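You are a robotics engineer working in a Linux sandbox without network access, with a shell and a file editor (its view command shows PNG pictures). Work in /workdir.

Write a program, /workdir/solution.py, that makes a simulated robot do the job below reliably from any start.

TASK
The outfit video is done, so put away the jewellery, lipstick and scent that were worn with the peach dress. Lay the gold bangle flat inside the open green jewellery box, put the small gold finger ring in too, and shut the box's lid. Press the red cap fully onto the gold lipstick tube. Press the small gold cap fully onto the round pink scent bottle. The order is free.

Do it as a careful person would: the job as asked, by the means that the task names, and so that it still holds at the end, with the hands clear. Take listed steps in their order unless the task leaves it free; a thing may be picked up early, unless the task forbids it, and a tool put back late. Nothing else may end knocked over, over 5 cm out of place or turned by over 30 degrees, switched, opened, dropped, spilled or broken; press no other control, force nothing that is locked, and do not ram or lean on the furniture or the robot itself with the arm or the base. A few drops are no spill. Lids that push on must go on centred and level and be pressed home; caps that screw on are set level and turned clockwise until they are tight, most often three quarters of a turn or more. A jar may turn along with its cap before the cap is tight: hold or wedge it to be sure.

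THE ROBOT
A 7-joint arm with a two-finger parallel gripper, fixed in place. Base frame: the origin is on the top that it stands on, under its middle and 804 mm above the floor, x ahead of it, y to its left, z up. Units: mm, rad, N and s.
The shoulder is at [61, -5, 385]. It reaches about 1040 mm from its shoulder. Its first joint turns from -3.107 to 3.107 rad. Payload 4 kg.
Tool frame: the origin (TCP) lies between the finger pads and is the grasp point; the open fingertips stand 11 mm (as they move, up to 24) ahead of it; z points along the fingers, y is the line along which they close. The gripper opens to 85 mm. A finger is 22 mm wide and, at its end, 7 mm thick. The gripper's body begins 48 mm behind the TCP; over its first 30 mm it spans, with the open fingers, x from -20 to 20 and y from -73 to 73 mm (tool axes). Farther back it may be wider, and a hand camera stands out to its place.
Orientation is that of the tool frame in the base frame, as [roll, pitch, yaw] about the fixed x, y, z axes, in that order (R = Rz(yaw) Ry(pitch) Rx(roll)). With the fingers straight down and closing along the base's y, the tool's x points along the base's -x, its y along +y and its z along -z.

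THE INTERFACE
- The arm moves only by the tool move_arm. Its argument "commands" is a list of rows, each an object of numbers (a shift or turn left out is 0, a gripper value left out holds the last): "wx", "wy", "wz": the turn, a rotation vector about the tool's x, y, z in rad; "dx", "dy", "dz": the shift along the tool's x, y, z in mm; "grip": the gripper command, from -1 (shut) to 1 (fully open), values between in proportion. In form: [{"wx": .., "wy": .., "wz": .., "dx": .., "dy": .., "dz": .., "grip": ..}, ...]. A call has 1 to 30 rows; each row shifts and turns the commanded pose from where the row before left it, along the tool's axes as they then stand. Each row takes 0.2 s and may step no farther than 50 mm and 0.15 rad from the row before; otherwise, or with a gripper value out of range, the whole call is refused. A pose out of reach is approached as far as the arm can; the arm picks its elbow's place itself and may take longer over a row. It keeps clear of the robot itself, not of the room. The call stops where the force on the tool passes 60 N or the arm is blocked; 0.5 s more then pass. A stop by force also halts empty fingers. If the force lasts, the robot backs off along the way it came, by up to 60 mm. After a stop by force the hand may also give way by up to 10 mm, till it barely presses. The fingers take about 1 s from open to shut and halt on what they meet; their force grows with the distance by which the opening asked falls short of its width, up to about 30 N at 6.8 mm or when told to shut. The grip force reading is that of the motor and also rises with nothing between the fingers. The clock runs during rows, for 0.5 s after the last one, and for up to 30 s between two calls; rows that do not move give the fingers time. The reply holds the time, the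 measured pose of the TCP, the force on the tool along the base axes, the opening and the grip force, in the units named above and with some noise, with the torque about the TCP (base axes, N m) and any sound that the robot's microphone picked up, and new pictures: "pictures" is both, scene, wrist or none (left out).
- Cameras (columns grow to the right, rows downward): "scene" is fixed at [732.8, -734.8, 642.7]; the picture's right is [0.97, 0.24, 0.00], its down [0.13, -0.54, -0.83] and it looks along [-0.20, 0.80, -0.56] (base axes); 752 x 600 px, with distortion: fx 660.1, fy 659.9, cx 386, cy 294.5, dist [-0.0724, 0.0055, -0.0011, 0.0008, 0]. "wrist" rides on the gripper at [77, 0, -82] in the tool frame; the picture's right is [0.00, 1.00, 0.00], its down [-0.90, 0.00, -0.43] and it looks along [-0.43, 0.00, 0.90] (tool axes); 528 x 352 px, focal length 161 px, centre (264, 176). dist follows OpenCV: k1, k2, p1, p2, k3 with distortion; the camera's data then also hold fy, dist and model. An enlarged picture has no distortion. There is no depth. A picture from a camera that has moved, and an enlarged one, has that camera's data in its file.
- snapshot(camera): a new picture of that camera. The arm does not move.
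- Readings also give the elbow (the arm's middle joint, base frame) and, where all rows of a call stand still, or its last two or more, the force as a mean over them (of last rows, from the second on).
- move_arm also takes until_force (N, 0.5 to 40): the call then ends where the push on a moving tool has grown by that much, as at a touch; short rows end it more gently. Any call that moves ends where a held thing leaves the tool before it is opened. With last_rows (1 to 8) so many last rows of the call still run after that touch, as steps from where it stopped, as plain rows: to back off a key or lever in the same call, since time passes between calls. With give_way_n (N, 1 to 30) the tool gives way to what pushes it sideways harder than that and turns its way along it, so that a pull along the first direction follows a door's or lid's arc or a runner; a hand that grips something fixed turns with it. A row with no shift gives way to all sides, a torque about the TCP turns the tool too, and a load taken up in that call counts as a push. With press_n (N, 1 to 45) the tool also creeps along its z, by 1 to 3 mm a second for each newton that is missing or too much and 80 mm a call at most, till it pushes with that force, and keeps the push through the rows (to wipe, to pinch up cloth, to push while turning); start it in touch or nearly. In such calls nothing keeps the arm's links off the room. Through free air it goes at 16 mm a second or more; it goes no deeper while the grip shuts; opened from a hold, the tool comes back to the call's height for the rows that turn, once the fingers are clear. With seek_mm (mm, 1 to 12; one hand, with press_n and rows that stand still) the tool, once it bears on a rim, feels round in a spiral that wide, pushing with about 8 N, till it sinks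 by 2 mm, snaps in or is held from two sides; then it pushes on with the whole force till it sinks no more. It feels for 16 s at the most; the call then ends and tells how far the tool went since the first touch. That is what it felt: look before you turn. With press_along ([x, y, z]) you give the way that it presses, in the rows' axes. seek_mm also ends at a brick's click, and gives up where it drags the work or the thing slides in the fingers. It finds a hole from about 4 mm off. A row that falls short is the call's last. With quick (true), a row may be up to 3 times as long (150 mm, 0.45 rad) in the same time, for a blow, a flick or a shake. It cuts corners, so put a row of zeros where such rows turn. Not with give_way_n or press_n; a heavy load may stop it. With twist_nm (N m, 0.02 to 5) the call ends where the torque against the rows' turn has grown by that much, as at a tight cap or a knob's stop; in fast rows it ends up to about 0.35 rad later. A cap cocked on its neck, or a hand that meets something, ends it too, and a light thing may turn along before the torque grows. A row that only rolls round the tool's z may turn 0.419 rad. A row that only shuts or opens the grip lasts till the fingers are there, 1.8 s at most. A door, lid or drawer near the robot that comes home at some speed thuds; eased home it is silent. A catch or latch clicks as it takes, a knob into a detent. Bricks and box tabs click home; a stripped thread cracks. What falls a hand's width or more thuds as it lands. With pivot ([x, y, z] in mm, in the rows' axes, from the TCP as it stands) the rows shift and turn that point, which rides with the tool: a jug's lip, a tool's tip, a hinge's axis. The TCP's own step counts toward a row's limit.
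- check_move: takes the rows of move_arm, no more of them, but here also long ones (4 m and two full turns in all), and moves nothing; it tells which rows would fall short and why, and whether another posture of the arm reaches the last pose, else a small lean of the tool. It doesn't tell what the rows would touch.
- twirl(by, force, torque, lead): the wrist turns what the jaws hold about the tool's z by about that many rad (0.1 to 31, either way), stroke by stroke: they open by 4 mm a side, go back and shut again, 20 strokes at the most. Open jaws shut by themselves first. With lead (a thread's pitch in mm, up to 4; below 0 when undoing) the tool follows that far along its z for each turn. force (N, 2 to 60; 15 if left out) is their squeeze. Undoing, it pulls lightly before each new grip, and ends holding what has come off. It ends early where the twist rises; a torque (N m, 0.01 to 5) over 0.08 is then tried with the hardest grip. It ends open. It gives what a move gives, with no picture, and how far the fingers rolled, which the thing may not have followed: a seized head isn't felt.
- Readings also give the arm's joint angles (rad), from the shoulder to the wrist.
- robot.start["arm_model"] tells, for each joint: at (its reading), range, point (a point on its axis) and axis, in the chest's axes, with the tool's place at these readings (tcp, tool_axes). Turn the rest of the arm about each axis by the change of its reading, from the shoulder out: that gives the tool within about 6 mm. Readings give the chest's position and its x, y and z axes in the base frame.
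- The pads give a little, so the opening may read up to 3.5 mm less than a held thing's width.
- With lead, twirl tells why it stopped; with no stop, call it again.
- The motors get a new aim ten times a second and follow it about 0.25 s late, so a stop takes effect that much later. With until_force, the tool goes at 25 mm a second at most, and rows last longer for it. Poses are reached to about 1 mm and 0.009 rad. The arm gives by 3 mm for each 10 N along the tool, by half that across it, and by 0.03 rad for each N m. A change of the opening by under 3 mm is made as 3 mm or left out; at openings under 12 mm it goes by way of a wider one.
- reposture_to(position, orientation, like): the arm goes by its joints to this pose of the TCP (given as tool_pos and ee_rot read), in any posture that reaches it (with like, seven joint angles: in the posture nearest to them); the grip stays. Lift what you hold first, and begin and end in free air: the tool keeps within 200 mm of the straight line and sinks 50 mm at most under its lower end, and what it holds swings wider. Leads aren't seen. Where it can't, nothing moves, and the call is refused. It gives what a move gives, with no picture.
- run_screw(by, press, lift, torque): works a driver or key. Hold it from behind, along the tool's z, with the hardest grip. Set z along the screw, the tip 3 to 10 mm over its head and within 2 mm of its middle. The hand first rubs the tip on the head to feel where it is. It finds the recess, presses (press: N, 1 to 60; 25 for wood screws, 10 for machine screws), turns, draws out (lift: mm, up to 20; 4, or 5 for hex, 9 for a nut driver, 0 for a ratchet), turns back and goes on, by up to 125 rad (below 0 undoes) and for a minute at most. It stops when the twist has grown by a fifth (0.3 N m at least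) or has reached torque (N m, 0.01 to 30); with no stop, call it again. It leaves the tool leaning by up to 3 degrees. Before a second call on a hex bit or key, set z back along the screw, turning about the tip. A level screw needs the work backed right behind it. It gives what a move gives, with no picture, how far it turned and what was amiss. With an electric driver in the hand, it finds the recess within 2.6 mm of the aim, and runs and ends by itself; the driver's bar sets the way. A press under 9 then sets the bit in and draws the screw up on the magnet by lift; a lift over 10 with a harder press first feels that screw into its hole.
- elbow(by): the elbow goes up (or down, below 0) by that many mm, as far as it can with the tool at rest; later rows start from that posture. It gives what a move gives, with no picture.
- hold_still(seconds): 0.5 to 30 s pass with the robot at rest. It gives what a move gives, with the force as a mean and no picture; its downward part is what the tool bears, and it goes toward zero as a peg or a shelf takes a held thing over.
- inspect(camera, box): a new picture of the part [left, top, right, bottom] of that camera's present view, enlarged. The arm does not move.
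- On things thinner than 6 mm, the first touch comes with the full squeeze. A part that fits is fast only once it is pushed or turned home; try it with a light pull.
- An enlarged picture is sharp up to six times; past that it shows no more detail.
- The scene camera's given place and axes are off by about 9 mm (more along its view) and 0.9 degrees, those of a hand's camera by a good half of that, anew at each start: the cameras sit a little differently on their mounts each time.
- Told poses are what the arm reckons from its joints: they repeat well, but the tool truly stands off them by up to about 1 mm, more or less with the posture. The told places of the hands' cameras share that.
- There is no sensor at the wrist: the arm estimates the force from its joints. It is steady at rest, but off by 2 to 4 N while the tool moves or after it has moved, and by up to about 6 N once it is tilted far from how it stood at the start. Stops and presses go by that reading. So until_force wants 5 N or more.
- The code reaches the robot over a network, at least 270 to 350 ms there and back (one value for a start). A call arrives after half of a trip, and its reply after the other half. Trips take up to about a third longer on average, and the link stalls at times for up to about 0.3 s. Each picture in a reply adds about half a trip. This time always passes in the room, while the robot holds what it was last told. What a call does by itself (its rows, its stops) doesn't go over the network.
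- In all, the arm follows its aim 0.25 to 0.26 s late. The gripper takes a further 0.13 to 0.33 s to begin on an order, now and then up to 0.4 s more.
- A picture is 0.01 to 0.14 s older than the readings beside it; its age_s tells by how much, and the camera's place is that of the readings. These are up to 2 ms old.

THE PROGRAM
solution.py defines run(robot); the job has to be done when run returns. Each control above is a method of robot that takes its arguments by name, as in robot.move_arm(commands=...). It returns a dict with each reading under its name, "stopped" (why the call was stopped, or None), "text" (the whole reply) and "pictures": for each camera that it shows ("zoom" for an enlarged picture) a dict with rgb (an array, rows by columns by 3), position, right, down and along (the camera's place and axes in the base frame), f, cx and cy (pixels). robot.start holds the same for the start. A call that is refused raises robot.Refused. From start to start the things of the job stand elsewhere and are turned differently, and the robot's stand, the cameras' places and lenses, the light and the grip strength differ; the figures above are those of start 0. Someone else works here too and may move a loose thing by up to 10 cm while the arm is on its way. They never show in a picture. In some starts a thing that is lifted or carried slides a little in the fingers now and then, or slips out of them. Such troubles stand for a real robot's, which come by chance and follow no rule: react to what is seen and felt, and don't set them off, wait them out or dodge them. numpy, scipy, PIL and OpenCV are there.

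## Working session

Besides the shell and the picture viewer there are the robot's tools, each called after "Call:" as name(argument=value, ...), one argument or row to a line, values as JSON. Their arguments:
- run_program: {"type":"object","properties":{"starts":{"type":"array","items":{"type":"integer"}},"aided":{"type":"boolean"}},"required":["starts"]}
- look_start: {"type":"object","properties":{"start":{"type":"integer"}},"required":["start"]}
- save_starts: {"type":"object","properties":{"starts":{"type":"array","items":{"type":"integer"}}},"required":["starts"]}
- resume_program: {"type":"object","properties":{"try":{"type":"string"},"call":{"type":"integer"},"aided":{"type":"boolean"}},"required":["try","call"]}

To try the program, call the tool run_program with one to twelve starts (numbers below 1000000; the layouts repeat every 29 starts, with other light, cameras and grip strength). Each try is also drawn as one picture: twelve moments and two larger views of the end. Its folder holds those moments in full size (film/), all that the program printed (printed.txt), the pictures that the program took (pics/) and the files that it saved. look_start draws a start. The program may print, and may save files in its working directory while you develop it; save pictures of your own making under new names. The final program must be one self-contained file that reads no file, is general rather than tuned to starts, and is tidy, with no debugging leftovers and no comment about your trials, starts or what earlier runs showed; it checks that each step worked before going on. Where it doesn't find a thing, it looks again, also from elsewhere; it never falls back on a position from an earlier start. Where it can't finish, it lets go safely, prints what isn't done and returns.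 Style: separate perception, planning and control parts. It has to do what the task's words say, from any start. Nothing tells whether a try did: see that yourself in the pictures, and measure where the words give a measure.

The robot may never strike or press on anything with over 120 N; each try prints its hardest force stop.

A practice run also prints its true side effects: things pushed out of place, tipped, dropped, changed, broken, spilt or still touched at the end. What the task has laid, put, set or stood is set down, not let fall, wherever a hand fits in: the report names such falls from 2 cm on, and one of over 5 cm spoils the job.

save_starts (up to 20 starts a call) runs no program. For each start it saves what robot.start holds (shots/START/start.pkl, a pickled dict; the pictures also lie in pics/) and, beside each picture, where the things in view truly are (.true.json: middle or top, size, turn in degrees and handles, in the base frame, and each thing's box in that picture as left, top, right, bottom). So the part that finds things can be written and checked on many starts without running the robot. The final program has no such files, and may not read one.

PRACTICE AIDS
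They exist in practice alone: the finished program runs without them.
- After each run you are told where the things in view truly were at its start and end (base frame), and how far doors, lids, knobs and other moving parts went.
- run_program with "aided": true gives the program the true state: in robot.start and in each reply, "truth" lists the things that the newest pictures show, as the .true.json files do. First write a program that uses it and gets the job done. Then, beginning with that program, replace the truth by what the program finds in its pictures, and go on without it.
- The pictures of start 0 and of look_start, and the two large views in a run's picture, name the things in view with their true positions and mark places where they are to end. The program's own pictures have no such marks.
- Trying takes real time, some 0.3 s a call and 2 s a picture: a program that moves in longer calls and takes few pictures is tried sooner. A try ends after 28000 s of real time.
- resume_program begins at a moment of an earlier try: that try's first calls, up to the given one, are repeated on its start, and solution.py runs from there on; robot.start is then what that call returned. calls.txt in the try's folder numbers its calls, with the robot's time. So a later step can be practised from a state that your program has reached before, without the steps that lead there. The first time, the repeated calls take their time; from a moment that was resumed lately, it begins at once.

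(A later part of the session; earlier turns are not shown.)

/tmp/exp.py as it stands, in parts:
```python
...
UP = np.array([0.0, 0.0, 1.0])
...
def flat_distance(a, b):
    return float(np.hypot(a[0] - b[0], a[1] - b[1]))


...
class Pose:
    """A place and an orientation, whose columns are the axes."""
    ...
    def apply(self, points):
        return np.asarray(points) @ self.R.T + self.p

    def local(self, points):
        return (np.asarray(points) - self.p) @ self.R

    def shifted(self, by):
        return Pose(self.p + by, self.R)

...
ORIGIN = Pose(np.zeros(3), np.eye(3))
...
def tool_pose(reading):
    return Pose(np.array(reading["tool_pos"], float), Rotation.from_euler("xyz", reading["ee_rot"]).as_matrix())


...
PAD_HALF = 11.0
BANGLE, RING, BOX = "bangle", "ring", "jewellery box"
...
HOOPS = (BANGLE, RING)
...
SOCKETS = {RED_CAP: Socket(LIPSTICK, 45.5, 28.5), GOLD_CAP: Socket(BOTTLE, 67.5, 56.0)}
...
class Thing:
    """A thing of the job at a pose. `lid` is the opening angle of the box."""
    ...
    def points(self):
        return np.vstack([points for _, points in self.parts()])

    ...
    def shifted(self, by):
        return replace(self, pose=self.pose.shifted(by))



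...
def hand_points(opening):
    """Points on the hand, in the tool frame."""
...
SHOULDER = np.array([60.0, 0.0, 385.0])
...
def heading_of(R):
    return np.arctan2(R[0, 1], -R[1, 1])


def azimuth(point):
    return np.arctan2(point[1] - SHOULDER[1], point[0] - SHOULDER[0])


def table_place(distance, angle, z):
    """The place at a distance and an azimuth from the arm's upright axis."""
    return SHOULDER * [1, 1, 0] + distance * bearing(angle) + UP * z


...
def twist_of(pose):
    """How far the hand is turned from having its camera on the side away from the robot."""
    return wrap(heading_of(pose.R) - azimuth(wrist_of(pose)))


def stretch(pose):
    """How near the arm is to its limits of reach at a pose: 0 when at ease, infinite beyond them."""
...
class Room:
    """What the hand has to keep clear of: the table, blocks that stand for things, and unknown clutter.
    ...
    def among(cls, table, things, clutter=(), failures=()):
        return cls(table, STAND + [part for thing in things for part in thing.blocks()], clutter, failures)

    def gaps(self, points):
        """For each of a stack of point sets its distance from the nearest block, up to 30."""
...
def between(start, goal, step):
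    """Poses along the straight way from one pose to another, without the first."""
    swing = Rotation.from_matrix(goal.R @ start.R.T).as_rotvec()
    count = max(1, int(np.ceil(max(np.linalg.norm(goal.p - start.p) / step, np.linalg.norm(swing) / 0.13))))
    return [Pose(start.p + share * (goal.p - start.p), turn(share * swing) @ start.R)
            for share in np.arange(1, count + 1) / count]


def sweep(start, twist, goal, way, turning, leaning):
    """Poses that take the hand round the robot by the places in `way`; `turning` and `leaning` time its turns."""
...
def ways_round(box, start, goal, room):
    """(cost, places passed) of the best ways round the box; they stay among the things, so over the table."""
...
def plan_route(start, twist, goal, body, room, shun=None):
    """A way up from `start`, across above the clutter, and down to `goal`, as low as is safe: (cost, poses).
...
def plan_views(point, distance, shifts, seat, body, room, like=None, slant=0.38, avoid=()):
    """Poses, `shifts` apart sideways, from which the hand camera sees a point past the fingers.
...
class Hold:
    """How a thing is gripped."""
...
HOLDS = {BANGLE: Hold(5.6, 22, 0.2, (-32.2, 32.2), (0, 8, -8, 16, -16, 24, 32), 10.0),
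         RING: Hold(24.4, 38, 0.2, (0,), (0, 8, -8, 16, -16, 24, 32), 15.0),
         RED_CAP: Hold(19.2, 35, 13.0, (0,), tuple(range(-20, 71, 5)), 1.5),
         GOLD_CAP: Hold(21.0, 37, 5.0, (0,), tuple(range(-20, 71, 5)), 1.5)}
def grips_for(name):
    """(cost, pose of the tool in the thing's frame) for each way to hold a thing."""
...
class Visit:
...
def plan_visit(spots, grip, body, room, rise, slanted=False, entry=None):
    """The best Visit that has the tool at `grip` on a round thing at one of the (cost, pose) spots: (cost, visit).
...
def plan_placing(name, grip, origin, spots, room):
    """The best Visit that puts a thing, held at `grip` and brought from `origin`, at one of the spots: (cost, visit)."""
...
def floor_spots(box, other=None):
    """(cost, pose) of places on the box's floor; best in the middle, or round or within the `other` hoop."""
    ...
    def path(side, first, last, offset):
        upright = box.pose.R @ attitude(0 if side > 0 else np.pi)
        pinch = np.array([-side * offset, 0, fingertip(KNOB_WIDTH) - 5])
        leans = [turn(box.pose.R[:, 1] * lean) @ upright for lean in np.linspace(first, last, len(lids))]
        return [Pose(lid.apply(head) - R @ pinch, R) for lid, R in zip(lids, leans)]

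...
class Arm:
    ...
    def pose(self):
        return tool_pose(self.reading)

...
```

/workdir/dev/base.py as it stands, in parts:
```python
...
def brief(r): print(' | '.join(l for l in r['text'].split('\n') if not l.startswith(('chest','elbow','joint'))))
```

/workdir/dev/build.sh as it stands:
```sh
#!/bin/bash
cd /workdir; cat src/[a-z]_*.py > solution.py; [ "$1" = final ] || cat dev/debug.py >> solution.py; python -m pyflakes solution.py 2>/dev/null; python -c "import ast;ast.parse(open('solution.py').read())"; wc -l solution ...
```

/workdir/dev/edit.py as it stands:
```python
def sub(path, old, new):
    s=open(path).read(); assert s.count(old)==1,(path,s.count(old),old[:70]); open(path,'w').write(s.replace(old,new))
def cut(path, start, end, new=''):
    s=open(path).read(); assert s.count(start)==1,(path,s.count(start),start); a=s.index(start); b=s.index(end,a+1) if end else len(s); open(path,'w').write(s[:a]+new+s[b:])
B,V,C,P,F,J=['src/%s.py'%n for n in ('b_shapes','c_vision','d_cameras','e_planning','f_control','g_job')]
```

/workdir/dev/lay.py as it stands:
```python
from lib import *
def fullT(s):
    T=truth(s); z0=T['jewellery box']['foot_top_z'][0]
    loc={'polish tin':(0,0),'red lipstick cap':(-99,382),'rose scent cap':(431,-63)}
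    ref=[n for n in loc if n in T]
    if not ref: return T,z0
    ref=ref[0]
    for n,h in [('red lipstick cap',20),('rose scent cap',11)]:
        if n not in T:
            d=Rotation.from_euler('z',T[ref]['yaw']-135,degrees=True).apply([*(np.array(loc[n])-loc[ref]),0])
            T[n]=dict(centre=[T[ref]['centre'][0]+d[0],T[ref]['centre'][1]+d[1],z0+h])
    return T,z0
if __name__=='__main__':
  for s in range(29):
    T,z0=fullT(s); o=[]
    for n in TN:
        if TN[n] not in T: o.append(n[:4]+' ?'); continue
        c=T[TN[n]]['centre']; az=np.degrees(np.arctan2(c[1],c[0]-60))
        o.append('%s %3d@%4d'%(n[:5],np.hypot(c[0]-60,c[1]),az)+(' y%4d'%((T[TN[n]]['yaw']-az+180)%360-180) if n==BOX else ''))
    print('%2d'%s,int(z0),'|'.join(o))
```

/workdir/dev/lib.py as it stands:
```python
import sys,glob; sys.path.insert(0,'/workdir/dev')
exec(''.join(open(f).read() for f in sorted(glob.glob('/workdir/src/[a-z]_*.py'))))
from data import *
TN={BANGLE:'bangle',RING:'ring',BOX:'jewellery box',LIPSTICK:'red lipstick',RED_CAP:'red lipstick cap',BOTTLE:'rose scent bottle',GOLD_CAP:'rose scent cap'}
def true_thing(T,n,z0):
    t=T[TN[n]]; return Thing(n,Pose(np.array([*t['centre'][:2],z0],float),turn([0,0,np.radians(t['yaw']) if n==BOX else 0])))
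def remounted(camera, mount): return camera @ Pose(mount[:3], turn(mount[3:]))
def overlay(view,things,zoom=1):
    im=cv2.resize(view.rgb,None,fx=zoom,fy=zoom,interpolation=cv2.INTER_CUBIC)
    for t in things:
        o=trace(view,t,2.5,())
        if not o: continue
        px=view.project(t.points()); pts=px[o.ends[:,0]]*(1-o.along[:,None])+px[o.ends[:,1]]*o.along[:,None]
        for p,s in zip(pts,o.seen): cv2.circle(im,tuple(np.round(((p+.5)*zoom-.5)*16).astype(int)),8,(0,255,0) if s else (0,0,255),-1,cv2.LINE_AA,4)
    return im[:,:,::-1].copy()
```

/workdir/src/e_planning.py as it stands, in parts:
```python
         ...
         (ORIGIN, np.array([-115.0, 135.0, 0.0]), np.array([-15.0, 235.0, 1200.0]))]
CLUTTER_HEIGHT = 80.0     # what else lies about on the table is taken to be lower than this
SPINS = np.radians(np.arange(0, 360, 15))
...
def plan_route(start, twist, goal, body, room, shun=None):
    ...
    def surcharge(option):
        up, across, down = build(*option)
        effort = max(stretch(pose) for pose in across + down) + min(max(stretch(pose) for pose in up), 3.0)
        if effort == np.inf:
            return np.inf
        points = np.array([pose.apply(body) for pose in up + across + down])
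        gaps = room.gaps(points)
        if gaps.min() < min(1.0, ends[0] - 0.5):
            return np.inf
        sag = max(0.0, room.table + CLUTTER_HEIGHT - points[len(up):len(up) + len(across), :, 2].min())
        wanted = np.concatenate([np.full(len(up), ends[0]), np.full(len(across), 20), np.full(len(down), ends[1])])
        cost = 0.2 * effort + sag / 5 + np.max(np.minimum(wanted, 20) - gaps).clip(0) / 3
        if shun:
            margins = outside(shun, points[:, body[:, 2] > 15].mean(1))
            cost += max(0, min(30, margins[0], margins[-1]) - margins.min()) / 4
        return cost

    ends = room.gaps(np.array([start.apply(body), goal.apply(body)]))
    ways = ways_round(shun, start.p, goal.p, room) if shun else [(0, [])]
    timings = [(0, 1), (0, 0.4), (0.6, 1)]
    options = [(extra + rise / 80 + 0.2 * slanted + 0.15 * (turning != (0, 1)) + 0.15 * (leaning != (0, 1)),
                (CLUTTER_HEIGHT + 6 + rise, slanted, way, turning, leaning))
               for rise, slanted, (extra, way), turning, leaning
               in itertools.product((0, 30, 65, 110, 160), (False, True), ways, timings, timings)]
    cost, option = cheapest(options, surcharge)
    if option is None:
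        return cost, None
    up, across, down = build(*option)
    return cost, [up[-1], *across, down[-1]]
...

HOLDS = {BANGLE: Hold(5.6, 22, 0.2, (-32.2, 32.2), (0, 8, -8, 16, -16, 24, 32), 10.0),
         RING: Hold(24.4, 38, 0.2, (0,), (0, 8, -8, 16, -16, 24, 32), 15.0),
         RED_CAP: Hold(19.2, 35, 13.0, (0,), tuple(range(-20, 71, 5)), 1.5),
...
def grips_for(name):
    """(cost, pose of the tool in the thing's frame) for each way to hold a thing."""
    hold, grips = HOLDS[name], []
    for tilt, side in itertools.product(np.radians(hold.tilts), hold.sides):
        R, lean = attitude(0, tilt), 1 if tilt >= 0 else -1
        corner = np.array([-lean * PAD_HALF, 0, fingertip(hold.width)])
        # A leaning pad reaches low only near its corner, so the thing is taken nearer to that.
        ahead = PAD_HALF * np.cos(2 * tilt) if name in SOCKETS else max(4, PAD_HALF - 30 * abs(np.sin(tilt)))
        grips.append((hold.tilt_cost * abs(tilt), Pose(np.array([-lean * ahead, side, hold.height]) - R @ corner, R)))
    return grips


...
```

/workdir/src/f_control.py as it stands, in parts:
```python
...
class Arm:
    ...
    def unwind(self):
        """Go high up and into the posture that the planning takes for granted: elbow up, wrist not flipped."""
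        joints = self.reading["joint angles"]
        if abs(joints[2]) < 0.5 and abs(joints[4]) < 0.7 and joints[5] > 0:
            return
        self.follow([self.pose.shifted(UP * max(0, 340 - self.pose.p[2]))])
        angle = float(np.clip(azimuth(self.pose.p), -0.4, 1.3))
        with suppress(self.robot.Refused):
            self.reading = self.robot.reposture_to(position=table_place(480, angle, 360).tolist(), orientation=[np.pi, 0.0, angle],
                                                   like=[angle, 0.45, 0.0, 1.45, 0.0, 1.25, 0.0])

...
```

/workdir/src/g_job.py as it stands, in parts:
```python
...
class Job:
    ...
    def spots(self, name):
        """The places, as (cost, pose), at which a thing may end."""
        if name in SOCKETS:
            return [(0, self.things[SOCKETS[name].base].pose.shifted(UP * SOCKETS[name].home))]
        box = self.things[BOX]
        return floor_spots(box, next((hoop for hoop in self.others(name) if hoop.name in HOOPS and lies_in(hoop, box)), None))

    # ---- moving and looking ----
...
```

```bash
cd /workdir/dev && export OMP_NUM_THREADS=1 && cat > tilt1.py <<'EOF'
from lay import *
for s in range(29):
    T,z0=fullT(s); th={n:true_thing(T,n,z0) for n in TN if TN[n] in T}; o=[]
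    oth=lambda *x:[t for n,t in th.items() if n not in x]
    for n in (BANGLE,RING):
        if n not in th: o.append(n+' ?'); continue
        room=Room.among(z0,oth(n)); res=[]
        for deg in (0,4,8,12,16,24,32):
            HOLDS[n]=replace(HOLDS[n],tilts=(deg,-deg))
            spots=floor_spots(th[BOX],None); r2=Room.among(z0,oth(n,*HOOPS))
            best=(np.inf,0)
            for c,g in grips_for(n):
                a=plan_visit([(0,th[n].pose)],g,hand_points(HOLDS[n].opening),room,19,slanted=True)[0]
                b=plan_placing(n,g,th[n].middle,spots,r2)[0] if a<np.inf else 0
                if a+b<sum(best): best=(a,b)
            res.append('%d:%.1f+%.1f'%(deg,*best))
            if sum(best)<3: break
        o.append('%s r%d loc %s %s'%(n,flat_distance(th[n].middle,SHOULDER),th[BOX].pose.local(th[n].middle)[:2].round(),' '.join(res)))
    print(s,'box r%d'%flat_distance(th[BOX].middle,SHOULDER),' | '.join(o))
EOF
python tilt1.py
```

```text
0 box r453 bangle r668 loc [-191. -323.] 0:0.0+2.2 | ring r574 loc [ -32. -170.] 0:0.0+1.8
1 box r436 bangle r628 loc [-166.  136.] 0:0.0+1.3 | ring r463 loc [ 50. 209.] 0:0.2+0.7
2 box r461 bangle r625 loc [-140. -190.] 0:0.0+1.8 | ring r514 loc [-207.  -76.] 0:0.0+1.4
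3 box r338 bangle r579 loc [-305. -131.] 0:0.0+2.4 | ring r469 loc [ -63. -123.] 0:0.2+1.9
4 box r593 bangle r748 loc [-135.   89.] 0:2.0+1.4 4:1.5+1.9 8:0.8+2.7 12:0.2+2.8 16:0.8+3.1 24:0.9+2.4 32:0.2+3.8 | ring r645 loc [-99. -20.] 0:0.0+1.2
5 box r557 bangle r646 loc [-133. -228.] 0:0.0+2.0 | ring r633 loc [ -51. -158.] 0:0.0+1.7
6 box r509 bangle r675 loc [-204. -231.] 0:0.0+1.7 | ring r555 loc [-131. -100.] 0:0.0+1.3
7 box r407 bangle r639 loc [  61. -255.] 0:0.0+2.6 | ring r658 loc [ -25. -328.] 0:0.0+2.2
8 box r643 bangle r414 loc [ 228. -107.] 0:0.4+1.0 | ring r340 loc [ 305. -127.] 0:1.0+0.4
9 box r473 bangle r736 loc [-330.  -53.] 0:1.4+1.3 | ring r538 loc [-142.   32.] 0:0.0+1.0
10 box r469 bangle r703 loc [-201. -188.] 0:0.3+1.5 | ring r532 loc [-131.  -32.] 0:0.0+1.0
11 box r372 bangle r658 loc [-143.  323.] 0:0.0+1.8 | ring r675 loc [-43. 438.] 0:0.1+1.3
12 box r483 bangle r729 loc [231. 195.] 0:1.1+1.5 | ring r626 loc [315.  33.] 0:0.0+1.1
13 box r523 bangle r572 loc [-57. 168.] 0:0.0+1.0 | ring r719 loc [-207.   83.] 0:1.9+0.4
14 box r563 bangle r801 loc [ 67. 276.] 0:inf+0.0 4:inf+0.0 8:inf+0.0 12:inf+0.0 16:2.5+1.7 24:1.2+2.0 32:0.2+3.8 | ring r642 loc [181. 135.] 0:0.2+1.0
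15 box r602 bangle r428 loc [ 187. -130.] 0:0.4+1.1 | ring r560 loc [126.  -6.] 0:inf+0.0 4:inf+0.0 8:inf+0.0 12:inf+0.0 16:2.3+2.2 24:0.3+2.2
16 box r340 bangle r591 loc [292.  27.] 0:0.0+3.1 4:0.0+3.0 8:0.0+3.1 12:0.0+3.2 16:0.0+3.2 24:0.1+2.9 | ring r539 loc [174. 107.] 0:0.0+2.6
17 box r517 bangle r684 loc [216.  84.] 0:0.1+1.5 | ring r572 loc [ 330. -179.] 0:0.0+1.4
18 box r405 bangle r772 loc [-259. -454.] 0:inf+0.0 4:inf+0.0 8:2.7+2.4 12:1.9+2.5 16:1.3+2.5 24:0.8+2.4 32:0.7+3.4 | ring r345 loc [-230.  -26.] 0:1.0+2.0 4:0.7+1.6
19 box r388 bangle r667 loc [478. -17.] 0:0.0+2.2 | ring r481 loc [ 329. -129.] 0:0.1+3.6 4:0.0+2.9
20 box r289 bangle r490 loc [ -77. -296.] 0:0.0+4.3 4:0.0+4.0 8:0.0+4.4 12:0.0+4.2 16:0.0+4.2 24:0.0+4.0 32:0.0+4.4 | ring r596 loc [-165. -424.] 0:0.0+3.5 4:0.0+3.3 8:0.0+3.8 12:0.0+4.4 16:0.1+5.3 24:inf+0.0 32:inf+0.0
21 box r327 bangle r626 loc [  22. -412.] 0:0.0+3.7 4:0.0+3.8 8:0.0+4.3 12:0.1+4.3 16:0.1+4.4 24:0.2+4.4 32:0.2+4.9 | ring r484 loc [ -13. -264.] 0:0.1+3.7 4:0.0+3.0
22 box r452 bangle r703 loc [268. -73.] 0:0.3+4.6 4:0.4+4.5 8:0.0+4.8 12:0.0+4.4 16:0.4+4.3 24:0.1+4.9 32:0.3+5.2 | ring r403 loc [ -30. -125.] 0:0.8+3.2 4:0.6+2.5 8:0.5+3.1 12:0.4+3.7 16:0.2+4.1 24:0.7+3.7 32:0.6+5.8
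23 box r503 bangle r747 loc [-294.   12.] 0:2.0+1.1 4:1.9+0.8 | ring r653 loc [-175.  -12.] 0:0.0+0.6
24 box r462 bangle r733 loc [ 178. -275.] 0:1.2+3.3 4:1.3+3.3 8:1.0+3.5 12:0.0+3.8 16:0.6+3.7 24:0.1+4.5 32:0.2+4.7 | ring r605 loc [ 106. -136.] 0:0.1+2.8
25 box r392 bangle r580 loc [-66. 185.] 0:0.0+1.7 | ring r535 loc [-97. 105.] 0:0.0+1.2
26 box r407 bangle r552 loc [-108.   97.] 0:0.0+1.6 | ring r453 loc [-101.  -44.] 0:0.3+1.5
27 box r466 bangle r733 loc [-289.  -18.] 0:1.2+1.2 | ring r615 loc [-146.  -45.] 0:0.0+0.6
28 box r329 bangle r636 loc [ 262. -270.] 0:0.0+6.4 4:0.0+6.5 8:0.0+6.0 12:0.0+5.7 16:0.1+6.6 24:0.2+7.1 32:0.3+7.6 | ring r607 loc [ 268. -152.] 0:0.0+5.0 4:0.0+4.4 8:0.0+4.9 12:0.1+6.0 16:0.1+7.9 24:inf+0.0 32:inf+0.0
```

```bash
cd /workdir && sed -n 129,141p runs/017_start15/log.txt | cut -c1-200;  sed -n 240,247p runs/017_start15/log.txt | cut -c1-200; cd dev; export OMP_NUM_THREADS=1; cat > dbg15.py <<'EOF'
from lay import *
seat=Pose(np.array([77,0,-81.5]),np.array([[0,1,0],[-.9027,0,-.4301],[-.4301,0,.9027]]).T)
T,z0=fullT(15); th={n:true_thing(T,n,z0) for n in TN if TN[n] in T}
oth=lambda *x:[t for n,t in th.items() if n not in x]
start=tool_pose(dict(tool_pos=[702.1, 74.8, 235.9],ee_rot=[-3.138, 0.281, 1.522]))
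like=Rotation.from_euler('xyz',[3.14, 0.279, -1.051]).as_matrix()
body=hand_points(38); room=Room.among(z0,oth())
goal=plan_views(th[RING].middle,185,[-35,35],seat,body,Room.among(z0,oth(RING)),like=like)[0]
print(goal.p,heading_of(goal.R),twist_of(goal),twist_of(start),stretch(start),stretch(goal),room.gaps(goal.apply(body)),room.gaps(start.apply(body)))
print(plan_route(start,twist_of(start),goal,body,room)[0])
for rise in (0,30,65,110,160):
  for sl in (0,1):
    def raised(pose, height, slanted):
        rise = max(0.0, room.table + height - pose.apply(body)[:, 2].min())
        return pose.shifted(rise * (pose.R[:, 2] / min(pose.R[2, 2], -0.5) if slanted else UP))
    top,far=raised(start,86+rise,sl),raised(goal,86+rise,sl)
    ac=sweep(top,twist_of(start),far,[],(0,1),(0,1)); dn=between(far,goal,15)
    print(rise,sl,'%.1f'%max(map(stretch,ac)),room.gaps(np.array([p.apply(body) for p in ac])).min().round(1),room.gaps(np.array([p.apply(body) for p in dn])).min().round(1))
EOF
python dbg15.py
```

```text
> measure jewellery box #93 cpu 27
   #94 t 198.3 rows 25   [632.2, 79.1, 235.9] [-3.141, 0.274, 1.512] f [-0.5, -0.9, -0.1] w 14.3 q [ 0.2  0.9 -0.3  1.2  0.5  1.3  1. ]  
   #96 t 200.7 rows 5   [702.3, 74.8, 235.8] [-3.141, 0.283, 1.522] f [-0.4, -1.8, 0.4] w 14.3 q [ 0.2  1.  -0.2  0.8  0.5  1.5  1.1]  
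   #97 fit jewellery box 2 sup 0.75 [660.29  48.38  -0.04] moved [0.2  0.99 2.86] rot [0.   0.   0.27] lid 99.7 ERR [-0.71 -0.62 -0.04] tilt 0
   plan plan_transfer [615.42 -69.21  25.41] twist -0.81 tilt 16 span 618 
   plan plan_transfer [673.73  43.3   32.08] twist 1.32 tilt 16 span 634 
> take #97 cpu 28
   #98 t 203.2 rows 1 g=-0.11  [702.1, 74.7, 236.1] [-3.141, 0.283, 1.52] f [-0.2, -1.9, 0.4] w 38.3 q [ 0.2  1.  -0.2  0.8  0.5  1.5  1.1]  
> measure ring #98 cpu 28
< measure SETBACK there is no clear way for the hand
< take SETBACK there is no clear way for the hand
< bring SETBACK there is no clear way for the hand
< stow SETBACK there is no clear way for the hand
> take #155 cpu 35
   #156 t 325.2 rows 1 g=-0.11  [701.8, 74.7, 235.3] [3.138, 0.283, 1.515] f [-0.5, 0.0, 0.8] w 38.1 q [ 0.1  1.1 -0.5  0.8  0.7  1.5  1. ]  
> measure ring #156 cpu 35
   #157 t 332.2 rows 30   [667.9, -43.3, 224.7] [-3.135, 0.332, 0.33] f [1.3, 0.8, 1.6] w 38.1 q [-0.1  1.2 -0.4  0.4  0.4  1.8  0.3]  
   #158 t 338.2 rows 25   [650.2, -81.8, 131.4] [3.135, 0.351, -1.693] f [1.6, 0.6, 1.9] w 38.1 q [-0.5  1.  -0.3  1.2 -0.1  1.  -1.4]  
   #160 t 340.6 rows 5   [582.0, -73.3, 131.2] [-3.14, 0.344, -1.69] f [2.1, -0.6, 0.3] w 38.1 q [-0.6  0.9 -0.4  1.5 -0.1  0.8 -1.3]  
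   #161 fit ring 2 sup 0.99 [621.11 -67.36  -0.3 ] moved [-0.06 -0.13  0.4 ] rot [0. 0. 0.]  ERR [ 0.11 -0.36 -0.4 ] tilt 0
< take SETBACK there is no clear way for the hand
[ 667.13099705 -100.04243613  194.7591416 ] -1.170667002472512 -0.874933176553851 1.278027520812545 0.2673578023865004 0.3139378393794341 27.821154116048437 30.0
inf
0 0 inf 12.0 27.8
0 1 inf 12.0 27.8
30 0 inf 12.0 27.8
30 1 inf 12.0 27.8
65 0 inf 12.0 27.8
65 1 inf 12.0 27.8
110 0 inf 30.0 27.8
110 1 inf 30.0 27.8
160 0 inf 30.0 27.8
160 1 inf 30.0 27.8
```

```bash
cd /workdir && python - <<'EOF'
import sys; sys.path.insert(0,'dev')
from edit import *
sub(P,'''(0, 8, -8, 16, -16, 24, 32), 10.0),
         RING: Hold(24.4, 38, 0.2, (0,), (0, 8, -8, 16, -16, 24, 32), 15.0),''','''(0, 8, -8, 16, -16, 24, 32), 10.0),
         RING: Hold(24.4, 38, 0.2, (0,), (0, 4, -4, 8, -8, 12, -12, 16, -16, 20, -20, 26), 25.0),''')
sub(P,'''        ahead = PAD_HALF * np.cos(2 * tilt) if name in SOCKETS else max(4, PAD_HALF - 30 * abs(np.sin(tilt)))
''','''        if name in SOCKETS:
            ahead = PAD_HALF * np.cos(2 * tilt)
        else:
            ahead = min(PAD_HALF, 0.19 * Thing(name, ORIGIN).height / max(abs(np.tan(tilt)), 1e-3))
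''')
sub(P,'''        if gaps.min() < min(1.0, ends[0] - 0.5):
            return np.inf
        sag = max(0.0, room.table + CLUTTER_HEIGHT - points[len(up):len(up) + len(across), :, 2].min())
        wanted = np.concatenate([np.full(len(up), ends[0]), np.full(len(across), 20), np.full(len(down), ends[1])])
''','''        wanted = np.concatenate([np.full(len(up), ends[0]), np.full(len(across), 20), np.full(len(down), ends[1])])
        if np.any(gaps < np.minimum(1.0, wanted - 0.5)):
            return np.inf
        sag = max(0.0, room.table + CLUTTER_HEIGHT - points[len(up):len(up) + len(across), :, 2].min())
''')
sub(P,'''    ways = ways_round(shun, start.p, goal.p, room) if shun else [(0, [])]
''','''    ways = ways_round(shun, start.p, goal.p, room) if shun else [(0, [])]
    ways.append((3, [table_place(EASY_DISTANCE, (azimuth(start.p) + azimuth(goal.p)) / 2, 0)]))
''')
sub(P,'''CLUTTER_HEIGHT = 80.0 ''','''EASY_DISTANCE = 480.0     # from the arm's axis; there the hand can turn and lean every way
CLUTTER_HEIGHT = 80.0 ''')
sub(F,'table_place(480, angle, 360)','table_place(EASY_DISTANCE, angle, 360)')
EOF
cd dev; export OMP_NUM_THREADS=1; python dbg15.py | head -2; cd ..; dev/build.sh
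```

```text
[ 667.13099705 -100.04243613  194.7591416 ] -1.170667002472512 -0.874933176553851 1.278027520812545 0.2673578023865004 0.3139378393794341 27.821154116048437 30.0
4.114418701307671
1901 solution.py
```

Call:
run_program(
  starts=[15,6,8,10,11,13],
  aided=true,
)

```text
start 15: the program ran to its end; ended at 988 s after 551 calls; force stops 0; side effects: ring on the floor; ring was dropped, not set down; ring was let fall 80 cm into its place; picture: runs/019_start15/film.png
truly, at the start (base frame, mm): bangle middle [479.0, -89.0, 3.0], turned 107.0 degrees; jewellery box top [661.0, 49.0, 6.0], turned -108.0 degrees; ring middle [616.0, -69.0, 2.0], turned -79.0 degrees; jewellery box middle [661.0, 49.0, 25.0], turned -108.0 degrees; jewellery box lid middle [640.0, -17.0, 109.0], turned to 100.0 degrees (shut 0.0, open 100.0); red lipstick middle [828.0, 30.0, 32.0], turned 166.0 degrees; rose scent bottle middle [468.0, 3.0, 35.0], turned 6.0 degrees; polish lid middle [640.0, 180.0, 15.0], turned 0.0 degrees; polish tin middle [640.0, 180.0, 8.0], turned 0.0 degrees; boot lace end middle [611.0, 494.0, 181.0]; polish dauber middle [730.0, 170.0, 37.0], turned 0.0 degrees; shoe brush middle [700.0, 275.0, 20.0], turned 5.0 degrees; boot lace end middle [689.0, 494.0, 181.0]; boot lace end middle [721.0, 489.0, 181.0]; laced boot middle [647.0, 481.0, 118.0], turned 90.0 degrees
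truly, at the end (base frame, mm): bangle middle [675.0, 45.0, 9.0], turned -135.0 degrees; jewellery box middle [661.0, 49.0, 25.0], turned -108.0 degrees; jewellery box lid middle [640.0, -17.0, 109.0], turned to 100.0 degrees (shut 0.0, open 100.0); red lipstick middle [828.0, 30.0, 32.0], turned 167.0 degrees; rose scent bottle middle [469.0, 3.0, 35.0], turned 6.0 degrees; rose scent cap middle [469.0, 3.0, 67.0], turned -58.0 degrees; polish lid middle [640.0, 180.0, 15.0], turned 0.0 degrees; polish tin middle [640.0, 180.0, 8.0], turned 0.0 degrees; polish dauber middle [730.0, 170.0, 37.0], turned 0.0 degrees; third bench drawer middle [663.0, 58.0, -127.0], slid to -0.0 (shut 0.0, open 340.0); second bench drawer middle [158.0, 58.0, -127.0], slid to 0.0 (shut 0.0, open 340.0); shoe brush middle [700.0, 275.0, 20.0], turned 5.0 degrees; red lipstick cap middle [828.0, 30.0, 49.0], turned 60.0 degrees
truly, parts that move: jewellery box lid turns from 0 (shut) to 100 (open) degrees: 100 at the start, 100 to 100 on the way, 100 at the end; third bench drawer slides from 0 (shut) to 340 (open) mm: -0 at the start, -0 to -0 on the way, -0 at the end; second bench drawer slides from 0 (shut) to 340 (open) mm: 0 at the start, 0 to 0 on the way, 0 at the end; fourth bench drawer slides from 0 (shut) to 340 (open) mm: 0 at the start, 0 to 0 on the way, 0 at the end
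Setback: the fingers did not close on the ring.
Setback: the fingers did not close on the ring.
Setback: the fingers did not close on the ring.
Setback: the fingers did not close on the ring.
Setback: the fingers did not close on the ring.
Setback: the arm stopped in row 22: the held thing left the tool; the commanded pose is now the measured one.
Setback: the hand cannot take the ring as it lies.
Setback: the ring is not to be seen.
Setback: the ring is not to be seen.
Setback: the ring is not to be seen.
Not done: the ring is not in the box; the lid is not shut.

start 6: the program ran to its end; ended at 445 s after 260 calls; force stops 0; side effects: none; picture: runs/019_start6/film.png
truly, at the start (base frame, mm): bangle middle [718.0, -151.0, -1.0], turned 92.0 degrees; jewellery box top [557.0, 112.0, 2.0], turned 73.0 degrees; ring middle [614.0, -42.0, -2.0], turned -33.0 degrees; jewellery box middle [557.0, 112.0, 21.0], turned 73.0 degrees; jewellery box lid middle [577.0, 178.0, 105.0], turned to 100.0 degrees (shut 0.0, open 100.0); red lipstick middle [369.0, 27.0, 28.0], turned -138.0 degrees; rose scent bottle middle [817.0, -349.0, 31.0], turned -80.0 degrees; polish dauber middle [389.0, -64.0, 33.0], turned 135.0 degrees; polish lid middle [445.0, -134.0, 11.0], turned 135.0 degrees; polish tin middle [445.0, -134.0, 4.0], turned 135.0 degrees; red lipstick cap middle [346.0, 247.0, 16.0], turned 135.0 degrees; shoe brush middle [336.0, -159.0, 16.0], turned 140.0 degrees; third bench drawer middle [516.0, -32.0, -131.0], slid to -0.0 (shut 0.0, open 340.0)
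truly, at the end (base frame, mm): jewellery box middle [557.0, 114.0, 21.0], turned 74.0 degrees; jewellery box lid middle [556.0, 111.0, 52.0], turned to -0.0 degrees (shut 0.0, open 100.0); red lipstick middle [370.0, 26.0, 28.0], turned -138.0 degrees; rose scent bottle middle [817.0, -349.0, 31.0], turned -80.0 degrees; rose scent cap middle [817.0, -349.0, 63.0], turned 104.0 degrees; right yoke tassel cord middle [768.0, -590.0, 1.0]; second bench drawer middle [873.0, -389.0, -131.0], slid to 0.0 (shut 0.0, open 340.0); right neck tassel cord middle [735.0, -658.0, 1.0]; left neck tassel cord middle [698.0, -681.0, 1.0]; polish lid middle [445.0, -134.0, 11.0], turned 135.0 degrees; polish tin middle [445.0, -134.0, 4.0], turned 135.0 degrees; left yoke tassel cord middle [635.0, -717.0, 1.0]
truly, parts that move: jewellery box lid turns from 0 (shut) to 100 (open) degrees: 100 at the start, -0 to 100 on the way, -0 at the end; third bench drawer slides from 0 (shut) to 340 (open) mm: -0 at the start, -0 to -0 on the way, -0 at the end; second bench drawer slides from 0 (shut) to 340 (open) mm: 0 at the start, 0 to 0 on the way, 0 at the end; fourth bench drawer slides from 0 (shut) to 340 (open) mm: 0 at the start, 0 to 0 on the way, 0 at the end
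All done.

start 8: the program ran to its end; ended at 641 s after 339 calls; force stops 0; side effects: ring is still touched; picture: runs/019_start8/film.png
truly, at the start (base frame, mm): bangle middle [470.0, 60.0, 3.0], turned 108.0 degrees; jewellery box top [703.0, -35.0, 6.0], turned -177.0 degrees; ring middle [392.0, 76.0, 2.0], turned 52.0 degrees; jewellery box middle [703.0, -35.0, 25.0], turned -177.0 degrees; jewellery box lid middle [634.0, -39.0, 109.0], turned to 100.0 degrees (shut 0.0, open 100.0); red lipstick middle [956.0, 91.0, 32.0], turned -141.0 degrees; rose scent bottle middle [304.0, 82.0, 35.0], turned -165.0 degrees; polish lid middle [640.0, 180.0, 15.0], turned 0.0 degrees; polish tin middle [640.0, 180.0, 8.0], turned 0.0 degrees; boot lace end middle [611.0, 494.0, 181.0]; shoe brush middle [700.0, 275.0, 20.0], turned 5.0 degrees; polish dauber middle [730.0, 170.0, 37.0], turned 0.0 degrees; boot lace end middle [689.0, 494.0, 181.0]; rose scent cap middle [290.0, -80.0, 11.0], turned 0.0 degrees; boot lace end middle [721.0, 489.0, 181.0]; laced boot middle [647.0, 481.0, 118.0], turned 90.0 degrees
truly, at the end (base frame, mm): bangle middle [704.0, -47.0, 9.0], turned 152.0 degrees; jewellery box top [703.0, -35.0, 6.0], turned -177.0 degrees; ring middle [768.0, 89.0, 53.0], turned -22.0 degrees; jewellery box middle [703.0, -35.0, 25.0], turned -177.0 degrees; jewellery box lid middle [634.0, -39.0, 109.0], turned to 100.0 degrees (shut 0.0, open 100.0); red lipstick middle [956.0, 91.0, 32.0], turned -141.0 degrees; rose scent bottle middle [304.0, 82.0, 35.0], turned -165.0 degrees; polish dauber middle [730.0, 170.0, 37.0], turned 0.0 degrees; polish lid middle [640.0, 180.0, 15.0], turned 0.0 degrees; polish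 tin middle [640.0, 180.0, 8.0], turned 0.0 degrees; shoe brush middle [700.0, 275.0, 20.0], turned 5.0 degrees; red lipstick cap middle [980.0, -20.0, 20.0], turned 0.0 degrees; laced boot middle [763.0, 476.0, 118.0], turned 90.0 degrees; boot lace end middle [799.0, 489.0, 181.0]; boot lace end middle [721.0, 489.0, 181.0]; boot lace end middle [689.0, 494.0, 181.0]
truly, parts that move: jewellery box lid turns from 0 (shut) to 100 (open) degrees: 100 at the start, 100 to 100 on the way, 100 at the end
Setback: the hand camera could not be calibrated.
Setback: the jewellery box is not where it was.
Setback: the jewellery box is not where it was.
Setback: the arm stopped in row 13: the held thing left the tool; the commanded pose is now the measured one.
Setback: the jewellery box is not where it was.
Setback: the ring cannot be put back.
Setback: the ring cannot be put back.
Setback: the ring cannot be put back.
Setback: the ring cannot be put back.
Setback: the ring cannot be put back.
Setback: the ring cannot be put back.
Setback: the ring cannot be put back.
Setback: the ring cannot be put back.
Setback: the ring cannot be put back.
Setback: the ring cannot be put back.
Setback: the ring cannot be put back.
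Setback: the ring cannot be put back.
Setback: the ring cannot be put back.
Setback: the ring cannot be put back.
Setback: the ring cannot be put back.
Setback: the ring cannot be put back.
Setback: the ring cannot be put back.
Setback: the ring cannot be put back.
Setback: the ring cannot be put back.
Setback: the ring cannot be put back.
Setback: the ring cannot be put back.
Setback: the ring cannot be put back.
Setback: the ring cannot be put back.
Setback: the ring cannot be put back.
Setback: the ring cannot be put back.
Setback: the ring cannot be put back.
Setback: the ring cannot be put back.
Setback: the ring cannot be put back.
Setback: the ring cannot be put back.
Setback: the ring cannot be put back.
Setback: the ring cannot be put back.
Setback: the ring cannot be put back.
Setback: the ring cannot be put back.
Setback: the ring cannot be put back.
Setback: the ring cannot be put back.
Setback: the ring cannot be put back.
Setback: the ring cannot be put back.
Not done: the ring is not in the box; the lid is not shut; the lipstick is not capped; the scent is not capped; the hand is not clear.

start 10: the program ran to its end; ended at 683 s after 440 calls; force stops 0; side effects: none; picture: runs/019_start10/film.png
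truly, at the start (base frame, mm): bangle middle [746.0, -155.0, -1.0], turned 166.0 degrees; jewellery box top [529.0, 14.0, 2.0], turned 99.0 degrees; ring middle [581.0, -110.0, -2.0], turned -14.0 degrees; jewellery box middle [529.0, 14.0, 21.0], turned 99.0 degrees; jewellery box lid middle [518.0, 83.0, 105.0], turned to 100.0 degrees (shut 0.0, open 100.0); red lipstick middle [307.0, 119.0, 28.0], turned 126.0 degrees; rose scent bottle middle [895.0, -310.0, 31.0], turned -161.0 degrees; red lipstick cap middle [382.0, 212.0, 16.0], turned 135.0 degrees; polish dauber middle [424.0, -99.0, 33.0], turned 135.0 degrees; polish lid middle [481.0, -170.0, 11.0], turned 135.0 degrees; polish tin middle [481.0, -170.0, 4.0], turned 135.0 degrees; shoe brush middle [371.0, -194.0, 16.0], turned 140.0 degrees
truly, at the end (base frame, mm): jewellery box middle [528.0, 15.0, 21.0], turned 99.0 degrees; jewellery box lid middle [528.0, 11.0, 52.0], turned to -0.0 degrees (shut 0.0, open 100.0); red lipstick middle [309.0, 119.0, 28.0], turned 127.0 degrees; rose scent bottle middle [895.0, -310.0, 31.0], turned -161.0 degrees; rose scent cap middle [895.0, -310.0, 63.0], turned 145.0 degrees; right yoke tassel cord middle [804.0, -626.0, 1.0]; polish lid middle [481.0, -170.0, 11.0], turned 135.0 degrees; polish tin middle [481.0, -170.0, 4.0], turned 135.0 degrees; right neck tassel cord middle [770.0, -694.0, 1.0]; left neck tassel cord middle [734.0, -716.0, 1.0]
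truly, parts that move: jewellery box lid turns from 0 (shut) to 100 (open) degrees: 100 at the start, -0 to 100 on the way, -0 at the end
Setback: the arm stopped in row 3: the held thing left the tool; the commanded pose is now the measured one.
Setback: the red cap catches on the rim.
All done.

start 11: the program ran to its end; ended at 423 s after 257 calls; force stops 0; side effects: none; picture: runs/019_start11/film.png
truly, at the start (base frame, mm): bangle middle [718.0, -18.0, -1.0], turned -142.0 degrees; jewellery box top [404.0, 143.0, 2.0], turned -141.0 degrees; ring middle [713.0, -171.0, -2.0], turned -26.0 degrees; jewellery box middle [404.0, 143.0, 21.0], turned -141.0 degrees; jewellery box lid middle [351.0, 99.0, 105.0], turned to 100.0 degrees (shut 0.0, open 100.0); red lipstick middle [368.0, 347.0, 28.0], turned -170.0 degrees; rose scent bottle middle [800.0, -153.0, 31.0], turned -14.0 degrees; boot lace end middle [244.0, -377.0, 177.0]; boot lace end middle [189.0, -321.0, 177.0]; boot lace end middle [170.0, -295.0, 177.0]; laced boot middle [227.0, -342.0, 114.0], turned -135.0 degrees; boot lace end middle [115.0, -240.0, 177.0]; shoe brush middle [336.0, -159.0, 16.0], turned 140.0 degrees; polish lid middle [445.0, -134.0, 11.0], turned 135.0 degrees; glass spray middle [78.0, -304.0, 553.0], turned 135.0 degrees; laced boot middle [149.0, -257.0, 114.0], turned -135.0 degrees
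truly, at the end (base frame, mm): jewellery box middle [402.0, 143.0, 21.0], turned -141.0 degrees; jewellery box lid middle [405.0, 145.0, 52.0], turned to -0.0 degrees (shut 0.0, open 100.0); red lipstick middle [368.0, 347.0, 28.0], turned -170.0 degrees; rose scent bottle middle [800.0, -154.0, 31.0], turned -14.0 degrees; polish lid middle [445.0, -134.0, 11.0], turned 135.0 degrees; polish tin middle [445.0, -134.0, 4.0], turned 135.0 degrees; polish dauber middle [389.0, -64.0, 33.0], turned 135.0 degrees; shoe brush middle [336.0, -159.0, 16.0], turned 140.0 degrees; boot lace end middle [244.0, -377.0, 177.0]; rose scent cap middle [800.0, -154.0, 63.0], turned -179.0 degrees; boot lace end middle [189.0, -321.0, 177.0]; boot lace end middle [170.0, -295.0, 177.0]
truly, parts that move: jewellery box lid turns from 0 (shut) to 100 (open) degrees: 100 at the start, -0 to 100 on the way, -0 at the end; third bench drawer slides from 0 (shut) to 340 (open) mm: -0 at the start, -0 to -0 on the way, -0 at the end; second bench drawer slides from 0 (shut) to 340 (open) mm: 0 at the start, 0 to 0 on the way, 0 at the end; fourth bench drawer slides from 0 (shut) to 340 (open) mm: 0 at the start, 0 to 0 on the way, 0 at the end
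All done.

start 13: the program ran to its end; ended at 499 s after 305 calls; force stops 0; side effects: none; picture: runs/019_start13/film.png
truly, at the start (base frame, mm): bangle middle [607.0, -169.0, -1.0], turned -139.0 degrees; jewellery box top [583.0, 7.0, 2.0], turned 169.0 degrees; ring middle [770.0, -114.0, -2.0], turned 45.0 degrees; jewellery box middle [583.0, 7.0, 21.0], turned 169.0 degrees; jewellery box lid middle [515.0, 21.0, 105.0], turned to 100.0 degrees (shut 0.0, open 100.0); red lipstick middle [238.0, 326.0, 28.0], turned -35.0 degrees; rose scent bottle middle [847.0, -379.0, 31.0], turned -153.0 degrees; polish dauber middle [354.0, -99.0, 33.0], turned 135.0 degrees; polish lid middle [410.0, -170.0, 11.0], turned 135.0 degrees; polish tin middle [410.0, -170.0, 4.0], turned 135.0 degrees; red lipstick cap middle [311.0, 212.0, 16.0], turned 135.0 degrees; shoe brush middle [301.0, -194.0, 16.0], turned 140.0 degrees
truly, at the end (base frame, mm): jewellery box middle [581.0, 8.0, 21.0], turned 168.0 degrees; jewellery box lid middle [585.0, 7.0, 52.0], turned to -0.0 degrees (shut 0.0, open 100.0); red lipstick middle [239.0, 326.0, 28.0], turned -35.0 degrees; rose scent bottle middle [847.0, -379.0, 31.0], turned -153.0 degrees; rose scent cap middle [847.0, -379.0, 63.0], turned 90.0 degrees; right yoke tassel cord middle [733.0, -626.0, 1.0]; right neck tassel cord middle [700.0, -694.0, 1.0]; left neck tassel cord middle [663.0, -716.0, 1.0]; polish lid middle [410.0, -170.0, 11.0], turned 135.0 degrees; polish tin middle [410.0, -170.0, 4.0], turned 135.0 degrees; left yoke tassel cord middle [599.0, -752.0, 1.0]
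truly, parts that move: jewellery box lid turns from 0 (shut) to 100 (open) degrees: 100 at the start, -0 to 100 on the way, -0 at the end; fourth bench drawer slides from 0 (shut) to 340 (open) mm: 0 at the start, 0 to 0 on the way, 0 at the end; third bench drawer slides from 0 (shut) to 340 (open) mm: -0 at the start, -0 to -0 on the way, -0 at the end
Setback: the arm stopped in row 5: the held thing left the tool; the commanded pose is now the measured one.
All done.
```

```bash
cd /workdir && cat > dev/brief.sh <<'EOF'
#!/bin/bash
# brief.sh RUN [from-pattern] : condensed log
awk -v p="${2:-^>}" '$0~p{f=1} f' /workdir/runs/$1/log.txt | grep -v -E "detect|> search|> check_un|> locate|^< (bring|stow|cap|take|put_on) " | grep -E "^>|^<|rows [0-9]+ +F|g=|REL|TRUTH|stopped|fit |plan|interpret|mount|snap|thud|pop" | sed -e 's/q \[[^]]*\]//; s/; the commanded.*//; s/ cpu [0-9]*//; s/rot \[0. 0. 0.\]//; s/  */ /g' | cut -c1-165
EOF
chmod +x dev/brief.sh; dev/brief.sh 019_start15 "> stow ring" | grep -v -E "fit jewel|> measure|> bring|g=-0.11|> take|> stow" | head -75
```

```text
 #89 fit ring 1 sup 1.00 [615.46 -69.21 -0.6 ] moved [-0.08 0.23 -0.46] ERR [-0.54 -0.21 -0.7 ] tilt 0
 plan plan_transfer [614.71 -67.92 25.52] twist -0.81 tilt 16 span 617 
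 plan plan_transfer [674.69 43.17 29.33] twist 1.31 tilt 16 span 635 
 plan plan_transfer [614.71 -67.92 25.52] twist -0.81 tilt 16 span 617 
 plan plan_transfer [674.69 43.17 32.04] twist 1.32 tilt 16 span 634 
 #102 fit ring 2 sup 0.99 [615.56 -68.96 -1.01] moved [ 0. 0.56 -0.41] ERR [-0.44 0.04 -1.11] tilt 0
 #105 fit ring 1 sup 0.98 [615.6 -68.97 -0.39] moved [ 0.03 -0. 0.62] ERR [-0.4 0.03 -0.49] tilt 0
 #106 t 222.5 rows 5 F [615.5, -68.6, 24.7] [3.14, 0.276, -1.042] f [0.9, 0.1, 2.8] w 38.1 stopped in row 5: the force on the tool changed by as much as was asked
 #107 t 224.3 rows 1 g=-1.00 [616.7, -68.1, 26.8] [-3.14, 0.275, -1.042] f [1.5, -0.3, 5.4] w 0.0 
 #108 TRUTH ring [616.0, -68.0, 2.0] (#107) -> [619.0, -69.0, 2.0] tilt 0
 #113 fit ring 1 sup 0.98 [618.64 -69.53 -0.6 ] moved [-0.14 -0. -0.45] ERR [-0.36 -0.53 -0.7 ] tilt 0
 plan plan_transfer [618.7 -69.33 25.74] twist -1.52 tilt 20 span 562 
 plan plan_transfer [674.75 44.45 29.23] twist 1.28 tilt 20 span 642 
 plan plan_transfer [618.7 -69.33 25.74] twist -1.52 tilt 20 span 562 
 plan plan_transfer [674.75 44.45 32. ] twist 1.29 tilt 20 span 641 
 #126 fit ring 2 sup 0.99 [618.62 -69.77 0.39] moved [-0.33 -0.42 0.99] ERR [-0.38 -0.77 0.29] tilt 0
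 #128 fit ring 1 sup 0.98 [618.62 -69.26 -0.01] moved [-0. 0.51 -0.4 ] ERR [-0.38 -0.26 -0.11] tilt 0
 #129 t 269.0 rows 5 F [618.3, -69.9, 25.2] [3.14, 0.344, -1.839] f [-0.9, -1.4, 5.8] w 38.1 
 #130 TRUTH ring [619.0, -69.0, 2.0] (#129) -> [623.0, -69.0, 3.0] tilt 3
 #130 t 271.5 rows 1 g=-1.00 [620.3, -70.4, 29.1] [-3.136, 0.347, -1.829] f [0.8, 1.5, 2.7] w 0.0 stopped in row 1: the held thing left the tool
 #136 fit ring 1 sup 0.98 [623.07 -70.39 -0.75] moved [-0.21 -0.04 -0.6 ] ERR [ 0.07 -0.39 -0.85] tilt 0
 plan plan_transfer [622.33 -69.1 25.37] twist -0.82 tilt 16 span 625 
 plan plan_transfer [674.69 43.17 29.26] twist 1.31 tilt 16 span 635 
 plan plan_transfer [623.07 -70.18 25.59] twist -1.27 tilt 20 span 594 
 plan plan_transfer [674.75 44.45 32.47] twist 1.29 tilt 20 span 641 
 #149 fit ring 2 sup 0.98 [622.96 -70.47 0.48] moved [-0.17 -0.57 1.23] ERR [-0.04 -0.47 0.38] tilt 0
 #151 fit ring 1 sup 0.96 [622.64 -69.96 0.18] moved [-0.32 0.5 -0.3 ] ERR [-0.36 0.04 0.08] tilt 0
 #152 t 317.9 rows 5 F [623.9, -70.3, 25.0] [-3.141, 0.347, -1.569] f [0.3, -0.3, 6.2] w 37.5 
 #153 TRUTH ring [623.0, -70.0, 2.0] (#152) -> [615.0, -75.0, 5.0] tilt 15
 #153 t 320.7 rows 1 g=-1.00 [626.4, -71.7, 30.0] [-3.135, 0.344, -1.567] f [0.3, 0.0, 3.3] w 0.0 stopped in row 1: the held thing left the tool
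 #154 TRUTH ring [615.0, -75.0, 5.0] (#153) -> [611.0, -75.0, 2.0] tilt 0
 #159 fit ring 1 sup 0.99 [609.85 -75.71 -0.57] moved [-0.18 -0.06 -0.43] ERR [-1.15 -0.71 -0.67] tilt 0
 plan plan_transfer [609.22 -73.35 24.74] twist -1.11 tilt 8 span 575 
 plan plan_transfer [674.01 42.34 28.44] twist 1.12 tilt 8 span 635 
 plan plan_transfer [609.22 -73.35 24.74] twist -1.11 tilt 8 span 575 
 plan plan_transfer [674.02 42.34 31.26] twist 1.13 tilt 8 span 634 
 #172 fit ring 2 sup 1.00 [610.4 -75.75 0.37] moved [-0.23 -0.43 0.94] ERR [-0.6 -0.75 0.27] tilt 0
 #174 fit ring 1 sup 1.00 [610.22 -75.87 0.33] moved [-0.18 -0.12 -0.03] ERR [-0.78 -0.87 0.23] tilt 0
 #175 t 365.0 rows 5 F [609.6, -73.8, 24.1] [3.138, 0.138, -1.312] f [0.0, -1.2, 3.2] w 38.1 stopped in row 5: the force on the tool changed by as much as was asked
 #176 t 367.2 rows 1 g=-1.00 [611.8, -74.9, 28.6] [-3.14, 0.133, -1.313] f [1.5, 0.1, 2.0] w 0.0 stopped in row 1: the held thing left the tool
 #182 fit ring 1 sup 0.99 [610.42 -76.27 -0.61] moved [-0.19 -0.02 -0.47] ERR [-0.58 -0.27 -0.71] tilt 0
 plan plan_transfer [609.79 -73.91 24.7 ] twist -1.11 tilt 8 span 575 
 plan plan_transfer [674.01 42.34 28.14] twist 1.12 tilt 8 span 635 
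 plan plan_transfer [609.79 -73.91 24.7 ] twist -1.11 tilt 8 span 575 
 plan plan_transfer [674.02 42.33 31.08] twist 1.13 tilt 8 span 634 
 #195 fit ring 2 sup 1.00 [610.95 -76.19 0.08] moved [-0.25 -0.33 0.69] ERR [-0.05 -0.19 -0.02] tilt 0
 #197 fit ring 1 sup 1.00 [610.77 -76.26 0.14] moved [-0.18 -0.07 0.06] ERR [-0.23 -0.26 0.04] tilt 0
 #198 t 410.0 rows 5 F [611.2, -73.8, 24.0] [-3.14, 0.14, -1.309] f [-1.0, -1.3, 7.0] w 38.1 
 #199 TRUTH ring [611.0, -76.0, 2.0] (#198) -> [616.0, -74.0, 2.0] tilt 0
 #199 t 412.1 rows 1 g=-1.00 [612.6, -75.1, 29.0] [-3.134, 0.136, -1.309] f [0.4, 0.0, 2.8] w 0.0 stopped in row 1: the held thing left the tool
 #205 fit ring 1 sup 1.00 [617.31 -73.72 -0.25] moved [-0.12 0.08 -0.1 ] ERR [-0.69 -0.72 -0.35] tilt 0
 plan plan_transfer [616.56 -72.43 25.87] twist -0.81 tilt 16 span 620 
 plan plan_transfer [674.69 43.17 28.91] twist 1.31 tilt 16 span 635 
 plan plan_transfer [616.1 -71.63 25.53] twist -0.83 tilt 12 span 605 
 plan plan_transfer [674.65 42.25 31.91] twist 1.35 tilt 12 span 629 
 #218 fit ring 2 sup 1.00 [617.31 -73.62 -0.16] moved [0. 0.1 0.08] ERR [-0.69 -0.62 -0.26] tilt 0
 #221 fit ring 1 sup 1.00 [617.39 -73.62 0.08] moved [ 0.08 -0. 0.24] ERR [-0.61 -0.62 -0.02] tilt 0
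 #222 t 456.6 rows 5 F [616.1, -71.7, 24.7] [-3.14, 0.206, -1.044] f [0.3, -0.8, 3.6] w 38.1 stopped in row 5: the force on the tool changed by as much as was asked
 #223 t 458.3 rows 1 g=-1.00 [616.4, -72.4, 25.7] [-3.14, 0.205, -1.046] f [-0.2, -2.0, 4.8] w 21.9 
 #225 fit ring 1 sup 0.68 [ 6.72 -0.56 25.34] moved [0. 0.55 0. ] INHAND
 #225 fit ring 1 sup 0.87 [ 6.23 -0.36 25.31] moved [-0.48 0.2 -0.03] rot [ 0.15 -0.37 0.11] INHAND
 #226 REL ring [ 5.5 0.13 23.16] believed [ 6.33 -0.56 23.48] tilt 1 
 #227 REL ring [-86.72 111.11 215.87] believed [ 6.33 -0.56 23.48] tilt 94 SLID
 #227 t 477.4 rows 30 [475.3, -22.7, 177.5] [3.141, 0.206, 0.408] f [-0.6, -2.9, 1.1] w 0.0 thud stopped in row 22: the held thing left the tool
 #228 TRUTH ring [401.0, -176.0, -16.0] (#227) -> [376.0, -325.0, -798.0] tilt 0
 #228 t 479.2 rows 4 [475.0, -22.3, 340.5] [-3.141, 0.204, 0.408] f [0.3, 0.4, 0.1] w 0.0 thud 
 #264 interpret None
 #265 interpret (array([1074.71, -158.78, 14.47]), 'axis', array([-0.1 , -0.99, 0.12]), 'ERR [698.71 166.22 812.47] tilt 0')
 #269 interpret None
 #279 interpret None
 #280 interpret None
 #293 interpret None
 #294 interpret None
 #310 interpret None
 #311 interpret None
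```

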